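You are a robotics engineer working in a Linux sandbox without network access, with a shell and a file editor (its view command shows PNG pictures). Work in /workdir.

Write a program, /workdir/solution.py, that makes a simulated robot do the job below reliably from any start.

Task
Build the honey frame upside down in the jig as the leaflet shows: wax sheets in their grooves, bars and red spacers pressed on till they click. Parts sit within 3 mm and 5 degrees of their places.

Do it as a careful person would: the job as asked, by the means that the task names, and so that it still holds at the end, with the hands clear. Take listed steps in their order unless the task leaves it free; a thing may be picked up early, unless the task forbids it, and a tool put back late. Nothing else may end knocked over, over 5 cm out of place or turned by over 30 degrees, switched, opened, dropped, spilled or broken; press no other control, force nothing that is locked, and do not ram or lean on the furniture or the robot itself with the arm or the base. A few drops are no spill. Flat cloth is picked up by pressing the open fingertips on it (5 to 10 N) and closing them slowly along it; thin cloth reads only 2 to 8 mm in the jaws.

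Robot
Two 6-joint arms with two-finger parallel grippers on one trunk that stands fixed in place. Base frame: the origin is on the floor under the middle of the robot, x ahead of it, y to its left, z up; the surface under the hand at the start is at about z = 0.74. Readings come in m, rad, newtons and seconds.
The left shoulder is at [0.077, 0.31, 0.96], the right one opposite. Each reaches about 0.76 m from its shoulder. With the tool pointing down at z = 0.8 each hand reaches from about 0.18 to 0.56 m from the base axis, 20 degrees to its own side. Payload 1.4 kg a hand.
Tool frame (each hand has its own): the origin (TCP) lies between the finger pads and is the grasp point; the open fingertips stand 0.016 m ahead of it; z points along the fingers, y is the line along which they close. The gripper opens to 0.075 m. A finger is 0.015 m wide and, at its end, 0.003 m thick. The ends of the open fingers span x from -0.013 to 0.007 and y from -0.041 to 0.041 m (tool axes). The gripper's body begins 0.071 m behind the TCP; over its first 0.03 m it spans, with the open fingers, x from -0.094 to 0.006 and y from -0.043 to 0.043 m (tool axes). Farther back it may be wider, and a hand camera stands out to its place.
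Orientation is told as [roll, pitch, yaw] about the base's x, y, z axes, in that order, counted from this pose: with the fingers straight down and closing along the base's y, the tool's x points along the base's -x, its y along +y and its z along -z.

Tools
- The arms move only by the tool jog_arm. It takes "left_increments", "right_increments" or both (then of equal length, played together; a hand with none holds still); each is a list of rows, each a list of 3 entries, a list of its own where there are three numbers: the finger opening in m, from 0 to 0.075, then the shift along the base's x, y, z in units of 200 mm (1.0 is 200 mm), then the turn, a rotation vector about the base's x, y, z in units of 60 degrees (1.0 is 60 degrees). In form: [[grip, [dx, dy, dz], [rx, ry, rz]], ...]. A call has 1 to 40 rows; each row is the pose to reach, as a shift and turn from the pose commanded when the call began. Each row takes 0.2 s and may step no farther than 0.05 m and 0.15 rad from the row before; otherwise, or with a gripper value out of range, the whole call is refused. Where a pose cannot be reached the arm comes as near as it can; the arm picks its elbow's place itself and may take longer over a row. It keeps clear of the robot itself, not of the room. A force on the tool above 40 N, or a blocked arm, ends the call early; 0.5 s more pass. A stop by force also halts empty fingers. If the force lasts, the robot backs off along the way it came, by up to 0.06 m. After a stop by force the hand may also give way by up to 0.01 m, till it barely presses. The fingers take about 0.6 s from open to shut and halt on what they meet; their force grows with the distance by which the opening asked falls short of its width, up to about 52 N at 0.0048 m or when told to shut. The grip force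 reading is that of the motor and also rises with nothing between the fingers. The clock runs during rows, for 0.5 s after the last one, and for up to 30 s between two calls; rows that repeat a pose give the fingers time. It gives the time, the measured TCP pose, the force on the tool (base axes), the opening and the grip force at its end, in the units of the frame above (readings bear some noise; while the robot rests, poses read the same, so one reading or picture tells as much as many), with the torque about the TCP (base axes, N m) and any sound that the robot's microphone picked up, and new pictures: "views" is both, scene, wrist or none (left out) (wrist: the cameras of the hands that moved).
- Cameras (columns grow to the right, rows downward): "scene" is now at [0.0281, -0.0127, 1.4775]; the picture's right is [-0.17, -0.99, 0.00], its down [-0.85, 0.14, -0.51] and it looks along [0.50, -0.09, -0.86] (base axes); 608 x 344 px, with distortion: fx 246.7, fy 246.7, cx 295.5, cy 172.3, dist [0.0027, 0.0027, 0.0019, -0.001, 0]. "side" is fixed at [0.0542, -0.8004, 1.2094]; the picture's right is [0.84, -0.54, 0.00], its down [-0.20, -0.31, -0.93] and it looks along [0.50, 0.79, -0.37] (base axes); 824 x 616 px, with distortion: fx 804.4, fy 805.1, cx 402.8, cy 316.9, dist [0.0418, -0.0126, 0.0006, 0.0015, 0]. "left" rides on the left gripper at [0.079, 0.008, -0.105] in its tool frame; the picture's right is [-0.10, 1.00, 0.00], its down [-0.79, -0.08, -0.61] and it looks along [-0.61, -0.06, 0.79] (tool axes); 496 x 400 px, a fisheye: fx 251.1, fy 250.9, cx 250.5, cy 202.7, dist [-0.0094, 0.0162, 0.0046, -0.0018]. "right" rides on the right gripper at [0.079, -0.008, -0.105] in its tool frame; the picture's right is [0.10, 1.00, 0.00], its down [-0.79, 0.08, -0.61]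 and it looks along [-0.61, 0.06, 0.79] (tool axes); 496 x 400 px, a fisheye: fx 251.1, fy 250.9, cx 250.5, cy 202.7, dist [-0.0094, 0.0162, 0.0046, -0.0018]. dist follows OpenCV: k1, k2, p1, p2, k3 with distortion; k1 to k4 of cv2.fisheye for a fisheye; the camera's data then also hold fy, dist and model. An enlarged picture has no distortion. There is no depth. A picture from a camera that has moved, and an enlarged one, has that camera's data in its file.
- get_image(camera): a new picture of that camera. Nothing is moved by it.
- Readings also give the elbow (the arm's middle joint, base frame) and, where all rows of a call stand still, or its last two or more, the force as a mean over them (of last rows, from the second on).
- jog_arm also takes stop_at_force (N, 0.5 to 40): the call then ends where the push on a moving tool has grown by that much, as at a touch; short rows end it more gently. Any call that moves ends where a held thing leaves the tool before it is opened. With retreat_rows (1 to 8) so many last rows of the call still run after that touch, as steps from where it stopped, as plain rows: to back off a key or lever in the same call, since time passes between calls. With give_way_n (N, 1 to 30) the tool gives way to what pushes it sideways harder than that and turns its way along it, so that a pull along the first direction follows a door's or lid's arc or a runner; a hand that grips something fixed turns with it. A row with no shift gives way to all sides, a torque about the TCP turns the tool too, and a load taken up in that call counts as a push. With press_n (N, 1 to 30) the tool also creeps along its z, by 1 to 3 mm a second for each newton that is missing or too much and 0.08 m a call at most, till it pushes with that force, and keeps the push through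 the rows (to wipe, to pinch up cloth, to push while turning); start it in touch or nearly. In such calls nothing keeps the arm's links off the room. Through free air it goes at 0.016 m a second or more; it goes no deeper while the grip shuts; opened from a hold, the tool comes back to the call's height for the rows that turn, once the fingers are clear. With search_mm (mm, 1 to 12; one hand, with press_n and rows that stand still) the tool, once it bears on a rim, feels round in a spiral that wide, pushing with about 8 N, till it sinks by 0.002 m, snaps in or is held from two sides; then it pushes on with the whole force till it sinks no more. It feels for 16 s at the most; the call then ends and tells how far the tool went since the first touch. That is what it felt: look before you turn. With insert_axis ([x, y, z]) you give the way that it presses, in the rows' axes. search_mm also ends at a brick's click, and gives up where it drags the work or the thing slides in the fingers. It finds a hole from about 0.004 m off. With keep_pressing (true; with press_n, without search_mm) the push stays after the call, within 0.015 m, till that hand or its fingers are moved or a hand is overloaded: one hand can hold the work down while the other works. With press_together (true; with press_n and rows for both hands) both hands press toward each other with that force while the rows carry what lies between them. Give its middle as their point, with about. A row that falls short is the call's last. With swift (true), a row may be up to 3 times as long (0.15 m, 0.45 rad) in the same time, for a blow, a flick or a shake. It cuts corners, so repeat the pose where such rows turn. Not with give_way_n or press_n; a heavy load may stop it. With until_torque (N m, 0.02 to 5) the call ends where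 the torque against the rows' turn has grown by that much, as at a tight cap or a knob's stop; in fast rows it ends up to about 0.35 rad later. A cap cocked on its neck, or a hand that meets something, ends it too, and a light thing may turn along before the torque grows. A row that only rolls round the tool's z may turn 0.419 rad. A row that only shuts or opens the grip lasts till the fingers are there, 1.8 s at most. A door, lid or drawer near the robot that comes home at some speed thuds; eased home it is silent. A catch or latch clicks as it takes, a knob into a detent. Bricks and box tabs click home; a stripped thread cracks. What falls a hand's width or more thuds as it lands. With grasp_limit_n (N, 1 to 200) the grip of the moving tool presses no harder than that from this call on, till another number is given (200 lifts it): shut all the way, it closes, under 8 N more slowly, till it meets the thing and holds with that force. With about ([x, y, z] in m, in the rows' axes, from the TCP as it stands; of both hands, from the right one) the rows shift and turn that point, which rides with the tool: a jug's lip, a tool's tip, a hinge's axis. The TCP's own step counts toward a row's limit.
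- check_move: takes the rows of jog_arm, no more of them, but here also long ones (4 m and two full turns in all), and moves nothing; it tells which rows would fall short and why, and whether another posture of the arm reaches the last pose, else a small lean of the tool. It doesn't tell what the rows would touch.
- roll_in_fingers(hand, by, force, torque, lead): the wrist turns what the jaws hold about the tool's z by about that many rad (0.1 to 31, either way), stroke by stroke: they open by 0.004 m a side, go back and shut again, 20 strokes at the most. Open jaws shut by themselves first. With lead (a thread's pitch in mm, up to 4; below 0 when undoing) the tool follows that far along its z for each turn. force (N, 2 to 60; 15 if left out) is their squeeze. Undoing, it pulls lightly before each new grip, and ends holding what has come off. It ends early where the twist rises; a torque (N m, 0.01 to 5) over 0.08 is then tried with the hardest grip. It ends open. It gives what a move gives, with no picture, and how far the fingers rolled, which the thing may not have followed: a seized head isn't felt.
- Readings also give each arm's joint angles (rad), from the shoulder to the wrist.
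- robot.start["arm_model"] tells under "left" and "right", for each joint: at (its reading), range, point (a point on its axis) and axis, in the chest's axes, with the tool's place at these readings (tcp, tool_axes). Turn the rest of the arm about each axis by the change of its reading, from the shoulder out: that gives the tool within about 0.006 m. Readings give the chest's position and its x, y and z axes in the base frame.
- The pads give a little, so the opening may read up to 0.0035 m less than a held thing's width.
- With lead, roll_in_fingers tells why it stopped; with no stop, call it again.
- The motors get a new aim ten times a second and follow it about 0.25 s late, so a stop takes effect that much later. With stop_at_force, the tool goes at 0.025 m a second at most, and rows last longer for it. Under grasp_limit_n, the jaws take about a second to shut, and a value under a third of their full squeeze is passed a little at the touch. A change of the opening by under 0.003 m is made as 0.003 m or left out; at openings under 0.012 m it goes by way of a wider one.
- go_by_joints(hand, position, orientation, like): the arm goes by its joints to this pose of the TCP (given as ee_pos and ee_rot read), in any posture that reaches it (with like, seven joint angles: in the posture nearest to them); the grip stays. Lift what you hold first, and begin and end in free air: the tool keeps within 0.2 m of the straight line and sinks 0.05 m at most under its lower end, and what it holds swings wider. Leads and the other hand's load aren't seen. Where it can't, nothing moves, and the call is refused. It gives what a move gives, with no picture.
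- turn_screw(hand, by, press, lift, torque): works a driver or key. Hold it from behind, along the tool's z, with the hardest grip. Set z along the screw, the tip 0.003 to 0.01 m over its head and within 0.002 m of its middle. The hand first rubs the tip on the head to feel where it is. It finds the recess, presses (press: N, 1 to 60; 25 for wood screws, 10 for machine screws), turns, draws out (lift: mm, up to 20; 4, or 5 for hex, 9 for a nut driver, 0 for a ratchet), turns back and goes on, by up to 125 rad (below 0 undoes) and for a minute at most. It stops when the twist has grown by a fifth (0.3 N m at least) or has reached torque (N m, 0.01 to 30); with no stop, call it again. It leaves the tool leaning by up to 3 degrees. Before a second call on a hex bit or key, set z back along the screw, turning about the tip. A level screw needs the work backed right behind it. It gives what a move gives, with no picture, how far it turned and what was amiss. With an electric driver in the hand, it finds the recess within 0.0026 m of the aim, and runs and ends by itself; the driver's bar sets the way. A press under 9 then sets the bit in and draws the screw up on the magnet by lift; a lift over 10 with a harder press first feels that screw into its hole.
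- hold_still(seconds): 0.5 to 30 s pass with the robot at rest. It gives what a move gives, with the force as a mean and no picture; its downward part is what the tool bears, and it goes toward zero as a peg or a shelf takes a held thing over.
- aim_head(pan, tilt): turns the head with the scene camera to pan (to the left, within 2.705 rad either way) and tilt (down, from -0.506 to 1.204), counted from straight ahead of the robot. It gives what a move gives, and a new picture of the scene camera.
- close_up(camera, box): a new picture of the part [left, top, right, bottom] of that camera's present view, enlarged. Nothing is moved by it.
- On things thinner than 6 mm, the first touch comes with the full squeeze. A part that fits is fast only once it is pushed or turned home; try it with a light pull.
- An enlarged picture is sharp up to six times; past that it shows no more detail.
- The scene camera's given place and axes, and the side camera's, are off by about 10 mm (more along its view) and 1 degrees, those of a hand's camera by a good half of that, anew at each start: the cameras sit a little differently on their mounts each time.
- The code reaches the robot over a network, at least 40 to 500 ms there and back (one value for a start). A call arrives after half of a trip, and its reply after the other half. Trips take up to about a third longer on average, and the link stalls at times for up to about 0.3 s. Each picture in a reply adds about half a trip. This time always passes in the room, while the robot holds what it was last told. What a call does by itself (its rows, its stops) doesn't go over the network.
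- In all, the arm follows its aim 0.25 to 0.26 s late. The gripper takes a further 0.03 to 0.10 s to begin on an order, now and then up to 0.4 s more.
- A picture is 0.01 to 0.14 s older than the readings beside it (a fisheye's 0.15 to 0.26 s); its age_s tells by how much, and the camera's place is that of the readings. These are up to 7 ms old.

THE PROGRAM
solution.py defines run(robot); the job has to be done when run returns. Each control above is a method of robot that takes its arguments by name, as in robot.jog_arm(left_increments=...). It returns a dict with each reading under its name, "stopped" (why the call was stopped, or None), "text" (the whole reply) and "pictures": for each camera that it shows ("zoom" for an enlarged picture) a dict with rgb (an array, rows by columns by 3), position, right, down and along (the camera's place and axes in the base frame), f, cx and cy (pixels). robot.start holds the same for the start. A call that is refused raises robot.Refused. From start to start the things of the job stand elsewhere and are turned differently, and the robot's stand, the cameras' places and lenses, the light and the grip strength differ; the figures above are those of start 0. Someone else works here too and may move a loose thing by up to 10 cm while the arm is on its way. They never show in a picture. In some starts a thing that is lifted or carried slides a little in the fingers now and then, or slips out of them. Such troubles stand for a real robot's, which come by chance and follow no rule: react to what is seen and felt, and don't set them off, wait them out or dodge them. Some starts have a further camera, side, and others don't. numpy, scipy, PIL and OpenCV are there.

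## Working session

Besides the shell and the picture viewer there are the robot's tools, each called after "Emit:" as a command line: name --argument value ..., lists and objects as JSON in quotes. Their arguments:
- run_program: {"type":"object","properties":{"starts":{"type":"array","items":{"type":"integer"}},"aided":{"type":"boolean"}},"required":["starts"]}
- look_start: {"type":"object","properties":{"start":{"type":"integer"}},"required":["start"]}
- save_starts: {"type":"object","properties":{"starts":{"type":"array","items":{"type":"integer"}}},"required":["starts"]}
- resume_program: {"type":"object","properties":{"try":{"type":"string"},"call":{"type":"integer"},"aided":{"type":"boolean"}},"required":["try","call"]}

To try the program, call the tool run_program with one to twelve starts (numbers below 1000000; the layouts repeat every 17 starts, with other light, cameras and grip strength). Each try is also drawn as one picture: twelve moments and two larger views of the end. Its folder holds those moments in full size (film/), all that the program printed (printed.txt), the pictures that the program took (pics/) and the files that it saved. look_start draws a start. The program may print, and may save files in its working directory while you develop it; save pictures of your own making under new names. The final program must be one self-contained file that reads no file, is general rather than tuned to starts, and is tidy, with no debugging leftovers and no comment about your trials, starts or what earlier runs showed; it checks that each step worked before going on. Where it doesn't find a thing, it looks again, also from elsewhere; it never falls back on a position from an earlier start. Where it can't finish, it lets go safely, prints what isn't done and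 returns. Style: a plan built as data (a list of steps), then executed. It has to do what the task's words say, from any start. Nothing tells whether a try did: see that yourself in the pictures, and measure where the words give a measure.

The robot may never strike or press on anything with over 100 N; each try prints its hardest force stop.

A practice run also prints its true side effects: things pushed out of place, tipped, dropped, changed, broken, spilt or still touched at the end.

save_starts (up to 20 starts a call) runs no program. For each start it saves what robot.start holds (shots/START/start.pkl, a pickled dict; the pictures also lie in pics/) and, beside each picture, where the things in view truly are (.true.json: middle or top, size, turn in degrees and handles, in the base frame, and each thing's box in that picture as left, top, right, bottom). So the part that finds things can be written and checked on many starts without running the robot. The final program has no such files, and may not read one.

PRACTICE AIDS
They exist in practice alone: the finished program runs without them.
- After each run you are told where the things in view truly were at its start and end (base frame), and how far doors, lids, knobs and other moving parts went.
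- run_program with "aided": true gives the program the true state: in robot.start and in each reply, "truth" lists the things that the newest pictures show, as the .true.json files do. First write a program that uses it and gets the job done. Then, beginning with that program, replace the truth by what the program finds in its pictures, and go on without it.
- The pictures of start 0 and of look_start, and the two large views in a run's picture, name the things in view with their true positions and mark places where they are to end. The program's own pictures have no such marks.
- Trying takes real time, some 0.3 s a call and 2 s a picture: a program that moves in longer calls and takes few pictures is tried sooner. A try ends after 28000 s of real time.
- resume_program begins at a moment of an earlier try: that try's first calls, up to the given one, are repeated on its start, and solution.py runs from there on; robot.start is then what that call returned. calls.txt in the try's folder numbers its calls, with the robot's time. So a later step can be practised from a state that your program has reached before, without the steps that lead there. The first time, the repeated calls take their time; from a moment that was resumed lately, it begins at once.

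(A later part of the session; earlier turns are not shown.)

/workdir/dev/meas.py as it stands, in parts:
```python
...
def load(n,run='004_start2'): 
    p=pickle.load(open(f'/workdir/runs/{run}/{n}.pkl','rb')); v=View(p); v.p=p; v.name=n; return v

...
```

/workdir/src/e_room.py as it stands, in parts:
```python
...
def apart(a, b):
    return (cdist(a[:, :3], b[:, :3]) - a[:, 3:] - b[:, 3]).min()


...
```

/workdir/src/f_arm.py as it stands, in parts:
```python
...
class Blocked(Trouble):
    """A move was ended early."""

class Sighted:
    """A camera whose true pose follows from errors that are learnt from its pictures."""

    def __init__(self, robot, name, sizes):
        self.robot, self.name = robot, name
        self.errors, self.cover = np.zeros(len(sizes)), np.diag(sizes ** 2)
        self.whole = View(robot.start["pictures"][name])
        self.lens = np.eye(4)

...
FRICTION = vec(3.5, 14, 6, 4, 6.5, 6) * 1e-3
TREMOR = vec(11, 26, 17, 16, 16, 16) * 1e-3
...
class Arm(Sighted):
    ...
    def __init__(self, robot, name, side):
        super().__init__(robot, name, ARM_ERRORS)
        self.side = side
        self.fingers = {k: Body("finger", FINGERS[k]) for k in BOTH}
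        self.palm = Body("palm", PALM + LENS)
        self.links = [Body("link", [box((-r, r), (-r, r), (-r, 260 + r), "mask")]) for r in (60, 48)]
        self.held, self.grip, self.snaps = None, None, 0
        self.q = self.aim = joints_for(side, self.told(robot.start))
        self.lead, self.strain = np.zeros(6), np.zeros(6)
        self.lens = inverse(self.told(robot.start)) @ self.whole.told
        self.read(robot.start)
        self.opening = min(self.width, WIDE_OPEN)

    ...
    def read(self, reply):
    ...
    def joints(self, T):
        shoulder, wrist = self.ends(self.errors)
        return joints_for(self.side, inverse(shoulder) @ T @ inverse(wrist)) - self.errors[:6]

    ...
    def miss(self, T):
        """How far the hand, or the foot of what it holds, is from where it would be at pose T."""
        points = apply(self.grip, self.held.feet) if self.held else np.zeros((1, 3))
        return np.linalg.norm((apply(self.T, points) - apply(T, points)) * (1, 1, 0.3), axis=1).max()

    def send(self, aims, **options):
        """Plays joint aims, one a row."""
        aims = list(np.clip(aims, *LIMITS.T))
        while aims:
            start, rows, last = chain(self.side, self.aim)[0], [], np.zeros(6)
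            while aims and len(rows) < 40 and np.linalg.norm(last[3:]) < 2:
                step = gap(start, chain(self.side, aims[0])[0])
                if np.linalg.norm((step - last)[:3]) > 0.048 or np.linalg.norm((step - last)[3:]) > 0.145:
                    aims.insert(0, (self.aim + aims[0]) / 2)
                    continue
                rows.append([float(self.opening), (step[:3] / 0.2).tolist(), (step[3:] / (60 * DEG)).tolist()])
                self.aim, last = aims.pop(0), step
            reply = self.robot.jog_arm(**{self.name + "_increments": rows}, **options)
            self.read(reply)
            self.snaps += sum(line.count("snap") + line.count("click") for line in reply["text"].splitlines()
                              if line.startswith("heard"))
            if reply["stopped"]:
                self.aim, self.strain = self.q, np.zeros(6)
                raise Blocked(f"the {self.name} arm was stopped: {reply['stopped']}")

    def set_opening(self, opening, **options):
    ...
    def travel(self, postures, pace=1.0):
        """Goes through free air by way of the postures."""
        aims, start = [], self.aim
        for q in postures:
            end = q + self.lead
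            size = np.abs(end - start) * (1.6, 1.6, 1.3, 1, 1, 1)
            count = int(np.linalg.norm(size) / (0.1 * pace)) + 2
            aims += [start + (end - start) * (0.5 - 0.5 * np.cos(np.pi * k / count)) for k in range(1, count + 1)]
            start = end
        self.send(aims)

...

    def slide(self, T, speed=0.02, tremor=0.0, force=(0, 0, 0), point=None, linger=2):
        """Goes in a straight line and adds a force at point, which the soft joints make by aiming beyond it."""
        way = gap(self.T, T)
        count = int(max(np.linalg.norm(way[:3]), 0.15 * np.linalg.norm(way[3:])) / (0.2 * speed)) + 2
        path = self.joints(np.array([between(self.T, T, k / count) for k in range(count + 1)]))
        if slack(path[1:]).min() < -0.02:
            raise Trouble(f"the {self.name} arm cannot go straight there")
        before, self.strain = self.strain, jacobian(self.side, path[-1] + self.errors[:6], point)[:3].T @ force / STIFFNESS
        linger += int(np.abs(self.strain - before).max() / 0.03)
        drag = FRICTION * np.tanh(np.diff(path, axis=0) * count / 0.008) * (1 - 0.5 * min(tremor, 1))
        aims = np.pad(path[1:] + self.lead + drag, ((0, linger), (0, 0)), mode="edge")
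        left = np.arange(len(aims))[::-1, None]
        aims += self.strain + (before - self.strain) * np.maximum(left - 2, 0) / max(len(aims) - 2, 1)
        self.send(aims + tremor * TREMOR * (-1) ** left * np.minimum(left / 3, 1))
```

View /workdir/start0/pics/000_side.png

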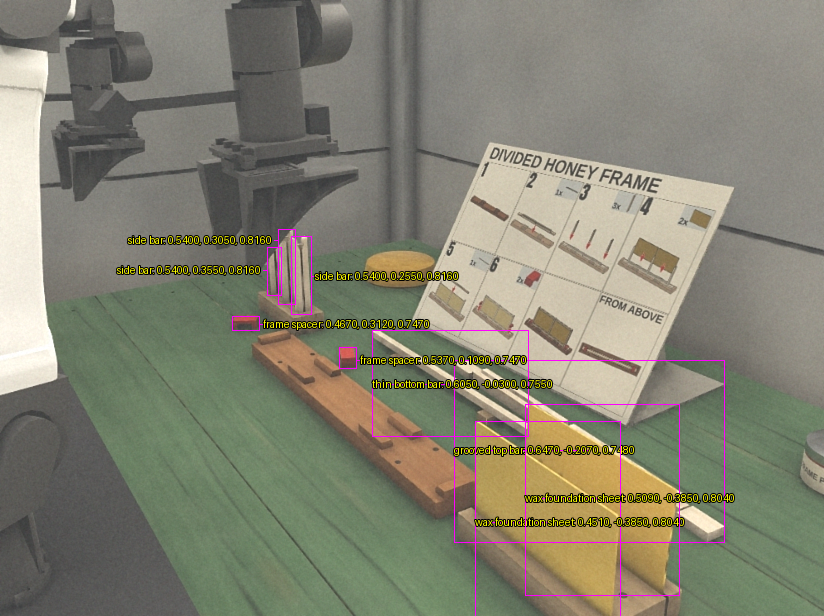

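```bash
cd /workdir; ls runs | tail -8; ls runs/020_start2 | grep -v '^v[0-9]' ; cat runs/020_start2/printed.txt | tail -20; grep -c . runs/020_start2/log.txt; grep '####\|==' runs/020_start2/log.txt | cut -c1-170
```

```text
015_start2
015_start5
016_start2
016_start5
017_start2
018_start3
019_start2
020_start2
calls.txt
film
film.png
log.txt
pics
printed.txt
solution.py
727
  48.0 ##### top bar (0, 0, 20) l0.07@[0,25,8] w22 t20 k1
  82.0 == grasp done  TRUE [91. 19.  8.] yaw -86.0 tilt 0 est [89.9 18.6  8.7]
  84.5 == lift done  TRUE [84. 20. 21.] yaw -86.0 tilt 2 est [84.3 20.6 21.7]
 122.1 == put done  TRUE [ 0. -0. 28.] yaw -90.0 tilt 1 est [-0.   0.1 28.2]
 125.8 == let_go done  TRUE [ 0. -0. 28.] yaw -90.0 tilt 0 est [-0.   0.1 28.2]
 125.8 ##### side bar (0, -173.75, 20) l0.31@[0,0,80] w9 t55 k0
 155.6 == grasp done  TRUE [ 75. 284.  76.] yaw -90.0 tilt 0 est [ 75.4 284.8  75.7]
 158.8 == lift done  TRUE [ 75. 284. 115.] yaw -90.0 tilt 0 est [ 75.6 284.  115.2]
 217.0 == put done  TRUE [   1. -173.   91.] yaw -90.0 tilt 0 est [   0.3 -172.9   91.7]
 226.3 == press done True TRUE [   0. -173.   91.] yaw -90.0 tilt 1 est [   0.7 -172.4   91.8]
 230.3 == let_go done  TRUE [  -1. -173.   90.] yaw -90.0 tilt 0 est [   0.7 -172.4   91.8]
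 230.3 ##### side bar (0, 0, 20) l0.06@[0,0,80] w22 t15 k0
 269.8 == grasp done  TRUE [ 75. 335.  76.] yaw -90.0 tilt 0 est [ 76.4 336.1  76.1]
 272.9 == lift done  TRUE [ 71. 335. 106.] yaw -90.0 tilt 1 est [ 71.9 335.2 104.3]
 335.7 == put done  TRUE [-2. -0. 90.] yaw 90.0 tilt 2 est [ 0.4  2.1 90.4]
 351.6 == press done False TRUE [-1. -0. 94.] yaw 90.0 tilt 1 est [ 0.9  1.5 94.1]
 357.2 == let_go done  TRUE [ 0. -0. 90.] yaw 90.0 tilt 0 est [ 0.9  1.5 94.1]
 357.2 ##### side bar (0, 173.75, 20) l0.02@[0,0,80] w22 t20 k0
 394.7 == grasp done  TRUE [ 77. 385.  76.] yaw -90.0 tilt 1 est [ 75.3 385.2  76.2]
 397.9 == lift done  TRUE [ 78. 385. 111.] yaw -90.0 tilt 1 est [ 78.6 385.3 111.8]
 444.7 == put done  TRUE [  1. 173.  91.] yaw -90.0 tilt 1 est [  0.3 172.8  91.8]
 452.7 == press done True TRUE [  0. 173.  90.] yaw -90.0 tilt 0 est [  0.9 174.1  91.3]
 457.7 == let_go done  TRUE [  0. 173.  90.] yaw -90.0 tilt 0 est [  0.9 174.1  91.3]
 457.7 ##### wax sheet (0, 86.9, 32) r0.14@[0,-15,100] w2 t60 k0
 508.4 == grasp done  TRUE [ -13. -355.   64.] yaw -90.0 tilt 0 est [ -15.3 -355.3   63.8]
 511.6 == lift done  TRUE [ -15. -354.  101.] yaw -88.0 tilt 2 est [ -14.  -355.4  101. ]
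 667.4 == put done  TRUE [-2. 85. 91.] yaw 90.0 tilt 1 est [-0.6 84.9 90.6]
 671.1 == let_go done  TRUE [-1. 86. 90.] yaw 90.0 tilt 0 est [-0.6 84.9 90.6]
 671.1 ##### wax sheet (0, -86.9, 32) r0.04@[0,0,88] w2 t35 k0
 711.7 == grasp done  TRUE [  41. -355.   64.] yaw -90.0 tilt 3 est [  44.6 -355.2   64.4]
 714.9 == lift done  TRUE [  41. -355.   64.] yaw -90.0 tilt 3 est [  44.4 -356.8   91.4]
 774.6 == put done  TRUE [-1. 86. 90.] yaw 90.0 tilt 0 est [ -5.7 -91.1  85.8]
 778.5 == let_go done  TRUE [-1. 86. 90.] yaw 90.0 tilt 0 est [ -5.7 -91.1  85.8]
 778.5 ##### bottom bar (0, 0, 150) l0.63@[0,40,4] w10 t31 k8
 813.8 == grasp done  TRUE [138.  -0.  16.] yaw -90.0 tilt 6 est [140.2   0.1  15.8]
 816.3 == lift done  TRUE [137.  -0.  36.] yaw -90.0 tilt 6 est [136.3   0.   37.6]
 878.7 == put done  TRUE [  0.   1. 155.] yaw -90.0 tilt 1 est [  0.4   0.6 154.8]
 892.0 == press done True TRUE [  0.  -0. 155.] yaw -90.0 tilt 0 est [  0.2  -0.5 155.4]
 895.7 == let_go done  TRUE [  0.  -0. 155.] yaw -90.0 tilt 0 est [  0.2  -0.5 155.4]
 941.5 == grasp done  TRUE [ -2.  -1. 158.] yaw -90.0 tilt 1 est [  0.3  -0.  156.3]
 959.0 == press done False TRUE [ -1.  -0. 156.] yaw -90.0 tilt 1 est [  0.4   1.3 154.6]
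 962.5 == let_go done  TRUE [  0.  -0. 155.] yaw -90.0 tilt 0 est [  0.4   1.3 154.6]
 987.7 == grasp done  TRUE [ -1.  -0. 155.] yaw -90.0 tilt 0 est [ -0.3  -0.3 156.6]
1002.2 == press done False TRUE [  0.  -0. 155.] yaw -90.0 tilt 0 est [  0.1   0.6 160.1]
1005.8 == let_go done  TRUE [  0.  -0. 155.] yaw -90.0 tilt 0 est [  0.1   0.6 160.1]
1038.6 == grasp done  TRUE [  0.  -0. 155.] yaw -90.0 tilt 0 est [  0.6   0.  156. ]
1053.7 == press done False TRUE [  0.  -0. 155.] yaw -90.0 tilt 0 est [  1.1   0.9 153.7]
1057.3 == let_go done  TRUE [  0.  -0. 155.] yaw -90.0 tilt 0 est [  1.1   0.9 153.7]
1057.3 ##### spacer (0, 189.3, 20) l0.31@[0,0,12] w37 t50 k0
1096.5 == grasp done  TRUE [-162.  275.    8.] yaw -119.0 tilt 0 est [-164.4  278.2    7.4]
1099.1 == lift done  TRUE [-161.  275.   32.] yaw -119.0 tilt 0 est [-162.3  276.    32.3]
1173.3 == put done  TRUE [  1. 191.  29.] yaw 90.0 tilt 1 est [  0.3 190.   28.8]
1183.4 == press done True TRUE [  1. 191.  28.] yaw 90.0 tilt 0 est [  0.6 190.4  28.2]
1187.0 == let_go done  TRUE [  1. 191.  28.] yaw 90.0 tilt 0 est [  0.6 190.4  28.2]
```

```bash
cd /workdir; for r in 015_start2 015_start5 016_start2 016_start5 020_start2; do echo $r; stat -c '%y %n' runs/$r/v001.jpg $(ls runs/$r/v0*.jpg | tail -1) runs/$r/log.txt runs/$r/film.png; done; grep '>>' runs/020_start2/log.txt | cut -c8-200 | sed 's/[0-9.-]\+/N/g' | sort | uniq -c | sort -rn | head -20; head -5 runs/020_start2/calls.txt; awk '{print $2,$3}' runs/020_start2/calls.txt | sed 's/[0-9.-]\+//g' | sort | uniq -c | sort -rn | head
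```

```text
015_start2
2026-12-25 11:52:43.334820886 +0000 runs/015_start2/log.txt
1970-01-01 00:00:00.000000000 +0000 runs/015_start2/film.png
015_start5
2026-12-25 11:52:43.146820878 +0000 runs/015_start5/log.txt
1970-01-01 00:00:00.000000000 +0000 runs/015_start5/film.png
016_start2
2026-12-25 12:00:03.572527323 +0000 runs/016_start2/log.txt
1970-01-01 00:00:00.000000000 +0000 runs/016_start2/film.png
016_start5
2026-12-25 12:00:26.808393623 +0000 runs/016_start5/log.txt
1970-01-01 00:00:00.000000000 +0000 runs/016_start5/film.png
020_start2
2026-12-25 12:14:49.287234595 +0000 runs/020_start2/v001.jpg
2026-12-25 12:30:09.358997881 +0000 runs/020_start2/v081.jpg
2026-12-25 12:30:09.358997881 +0000 runs/020_start2/log.txt
1970-01-01 00:00:00.000000000 +0000 runs/020_start2/film.png
    266    >> stops so far: N
      6    >> heard: snap
      1    >> stopped in row N (left hand): the arm was blocked; the commanded pose is now the measured one
      1    >> right hand out of reach, approached as far as the arm can: row N (row N: the arm would meet the robot's body; short by N m and N rad)
      1    >> heard: pop
1 2.6 s jog_arm
2 3.8 s jog_arm
3 3.8 s close_up
4 5.4 s jog_arm
5 5.5 s close_up
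    528  sls: cannot access 'runs/015_start2/v0*.jpg': No such file or directory
stat: cannot statx 'runs/015_start2/v001.jpg': No such file or directory
ls: cannot access 'runs/015_start5/v0*.jpg': No such file or directory
stat: cannot statx 'runs/015_start5/v001.jpg': No such file or directory
ls: cannot access 'runs/016_start2/v0*.jpg': No such file or directory
stat: cannot statx 'runs/016_start2/v001.jpg': No such file or directory
ls: cannot access 'runs/016_start5/v0*.jpg': No such file or directory
stat: cannot statx 'runs/016_start5/v001.jpg': No such file or directory
```

```bash
cd /workdir; cp -r src /tmp/src_bak_1235; python - <<'E'
import re
p='src/f_arm.py'; s=open(p).read()
s=s.replace("""        self.held, self.grip, self.snaps = None, None, 0
""","""        self.held, self.grip, self.clicks = None, None, 0
""")
s=s.replace("""        self.lead, self.strain = np.zeros(6), np.zeros(6)
""","""        self.strain = np.zeros(6)
""")
s=s.replace("""            self.snaps += sum(line.count("snap") + line.count("click") for line in reply["text"].splitlines()
                              if line.startswith("heard"))
            if reply["stopped"]:
                self.aim, self.strain = self.q, np.zeros(6)
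                raise Blocked(f"the {self.name} arm was stopped: {reply['stopped']}")
""","""            self.clicks += joints_made(reply)
            if reply["stopped"]:
                self.aim, self.strain = self.q, np.zeros(6)
                raise Blocked(f"the {self.name} arm was stopped: {reply['stopped']}")
            if "out of reach" in reply["text"]:
                self.allow_for_drift(FRICTION, 0.0)

    def allow_for_drift(self, band, gain):
        \"\"\"Corrects the aim that the motors are thought to have; within band the gap may be due to friction.\"\"\"
        off = self.q + self.strain - self.aim
        self.aim = self.aim + off - (1 - gain) * np.clip(off, -band, band)
""")
a=s.index("        aims, start = [], self.aim\n"); b=s.index("    def slide(")
s=s[:a]+'''        aims, start, self.strain = [], self.aim, np.zeros(6)
        for end in postures:
            size = np.abs(end - start) * (1.6, 1.6, 1.3, 1, 1, 1)
            count = int(np.linalg.norm(size) / (0.1 * pace)) + 2
            aims += [start + (end - start) * (0.5 - 0.5 * np.cos(np.pi * k / count)) for k in range(1, count + 1)]
            start = end
        self.send(aims)
        self.allow_for_drift(1.3 * TREMOR, 0.0)

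    def steady(self, T, tolerance=1.2 * MM, tries=3):
        """Comes to rest at a near pose; a fading tremor frees the joints from their friction."""
        q, self.strain = self.joints(T), np.zeros(6)
        for _ in range(tries):
            self.send([q + TREMOR * (-1) ** k * max(1 - k / 14, 0) for k in range(15)])
            self.allow_for_drift(0.4 * TREMOR, 0.4)
            if self.miss(T) < tolerance:
                break

'''+s[b:]
s=s.replace("path[1:] + self.lead + drag","path[1:] + drag")
s=s.replace('''class Sighted:''','''def joints_made(reply):
    """How many joints were heard to click home in a call, less those heard to come apart."""
    sounds = " ".join(line for line in reply["text"].splitlines() if line.startswith("heard"))
    return sounds.count("snap") + sounds.count("click") - sounds.count("pop")


class Sighted:''')
open(p,'w').write(s)
E
grep -n "lead\|snaps" src/*.py dev/hooks.py; grep -n "heard" -B2 -A2 runs/020_start2/log.txt | cut -c1-150 | sed -n '1,12p'; python - <<'E'
import json,glob
for s in range(17):
    seen={}
    for f in glob.glob(f'/workdir/shots/{s}/pics/*.true.json'):
        for th in json.load(open(f))['things']: seen[(th['name'],tuple(th['centre']))]=th
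    th=list(seen.values()); y0=min(t['centre'][1] for t in th if t['name']=='side bar')-0.285
    print(s,' '.join(f"{t['name'].split()[-2 if 'bar' in t['name'] else -1][:4]}({(t['centre'][0]-.465)*1e3:.0f},{(t['centre'][1]-y0)*1e3:.0f},{(t['yaw']+180)%180-90:.0f})" for t in sorted(th,key=lambda t:t['name']) if t['name'] not in('side bar','wax foundation sheet')))
E
```

```text
src/a_head.py:64:    """The shift and turn that lead from pose A to pose B."""
src/j_work.py:118:        T, before = arm.held.T, arm.snaps
src/j_work.py:122:                if arm.snaps > before:
src/j_work.py:125:        return arm.snaps > before
dev/hooks.py:49:      arms=[dict(errors=a.errors,cover=a.cover,lens=a.lens,q=a.q,aim=a.aim,lead=a.lead,opening=a.opening,width=a.width,grip=a.grip,whole=a.whole,held=cell.parts.index(a.held) if a.held else None) for a in cell.arms])
77- 221.3   slide l [-2.1  1.2 -4.7  0.9  0.6 -0.5] miss4.3 w8.6 F[ 0.2 -0.3 11. ]
78- 221.3     part [  -2.7 -170.1   16.9    1.1    0.6   -0.7] [ -0.  -0. -13.] w8.6 F[ 0.2 -0.3 11. ] lag 0.098 0.30 0.14
79: 224.2    >> heard: snap
80- 224.2    >> stops so far: 1
81- 224.2    >> stopped in row 9 (left hand): the arm was blocked; the commanded pose is now the measured one
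--
139- 331.2   slide l [-1.  -0.4 -1.5  0.2  0.2 -0. ] miss1.4 w21.1 F[ 1.3 -0.6  0.7]
140- 331.2     part [ -1.3  -0.2  30.9   0.3  -6.5 179.9] [-0.  -0.7 -1. ] w21.1 F[ 1.3 -0.6  0.7]
141: 333.7    >> heard: snap
142- 333.7    >> stops so far: 1
143- 333.7   slide l [-0.3  1.3 -2.   0.6 -0.3 -0. ] miss2.3 w21.1 F[ 4.7 -2.4 -0.1]
--
0 spac(2,342,-32) spac(72,139,66) top(182,-177,-3) bott(140,-0,0)
1 spac(155,355,5) spac(-169,163,20) top(91,-56,4) bott(188,-27,-13)
2 spac(-77,455,55) spac(-164,276,-29) top(90,19,4) bott(140,-0,0)
3 spac(243,269,-35) spac(59,441,15) top(92,14,1) bott(141,2,0)
4 spac(-203,250,75) spac(-132,162,49) top(63,24,0) bott(142,-19,-2)
5 spac(-16,333,8) spac(-68,182,-40) top(83,25,2) lid(-175,-865,0) bott(144,-12,-1)
6 spac(112,199,67) spac(-70,35,85) top(217,55,1) bott(167,-20,1)
7 spac(6,324,-38) spac(38,464,14) top(207,-18,2) bott(86,-101,2)
8 spac(228,313,-66) spac(-60,292,-34) top(-89,-93,-2) bott(101,-13,-7)
9 spac(244,283,81) spac(125,204,-28) top(-140,54,7) bott(120,-17,18)
10 spac(116,194,-8) spac(172,239,-66) top(-122,-18,4) leaf(319,-97,6) bott(90,-12,4)
11 spac(-93,357,2) spac(154,218,-23) top(99,-13,-1) bott(140,-0,0)
12 spac(140,383,-60) spac(-72,-12,-56) top(89,-17,-2) bott(140,1,0)
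13 spac(-104,231,-25) spac(5,338,-61) top(83,-11,2) bott(140,-0,0)
14 spac(-52,284,54) spac(-73,399,-70) top(-133,-32,-24) bott(82,19,-7)
15 spac(190,253,54) spac(-143,35,-28) top(77,-36,3) bott(140,0,0)
16 spac(143,312,55) spac(-124,106,21) top(96,-32,1) bott(165,14,0)
```

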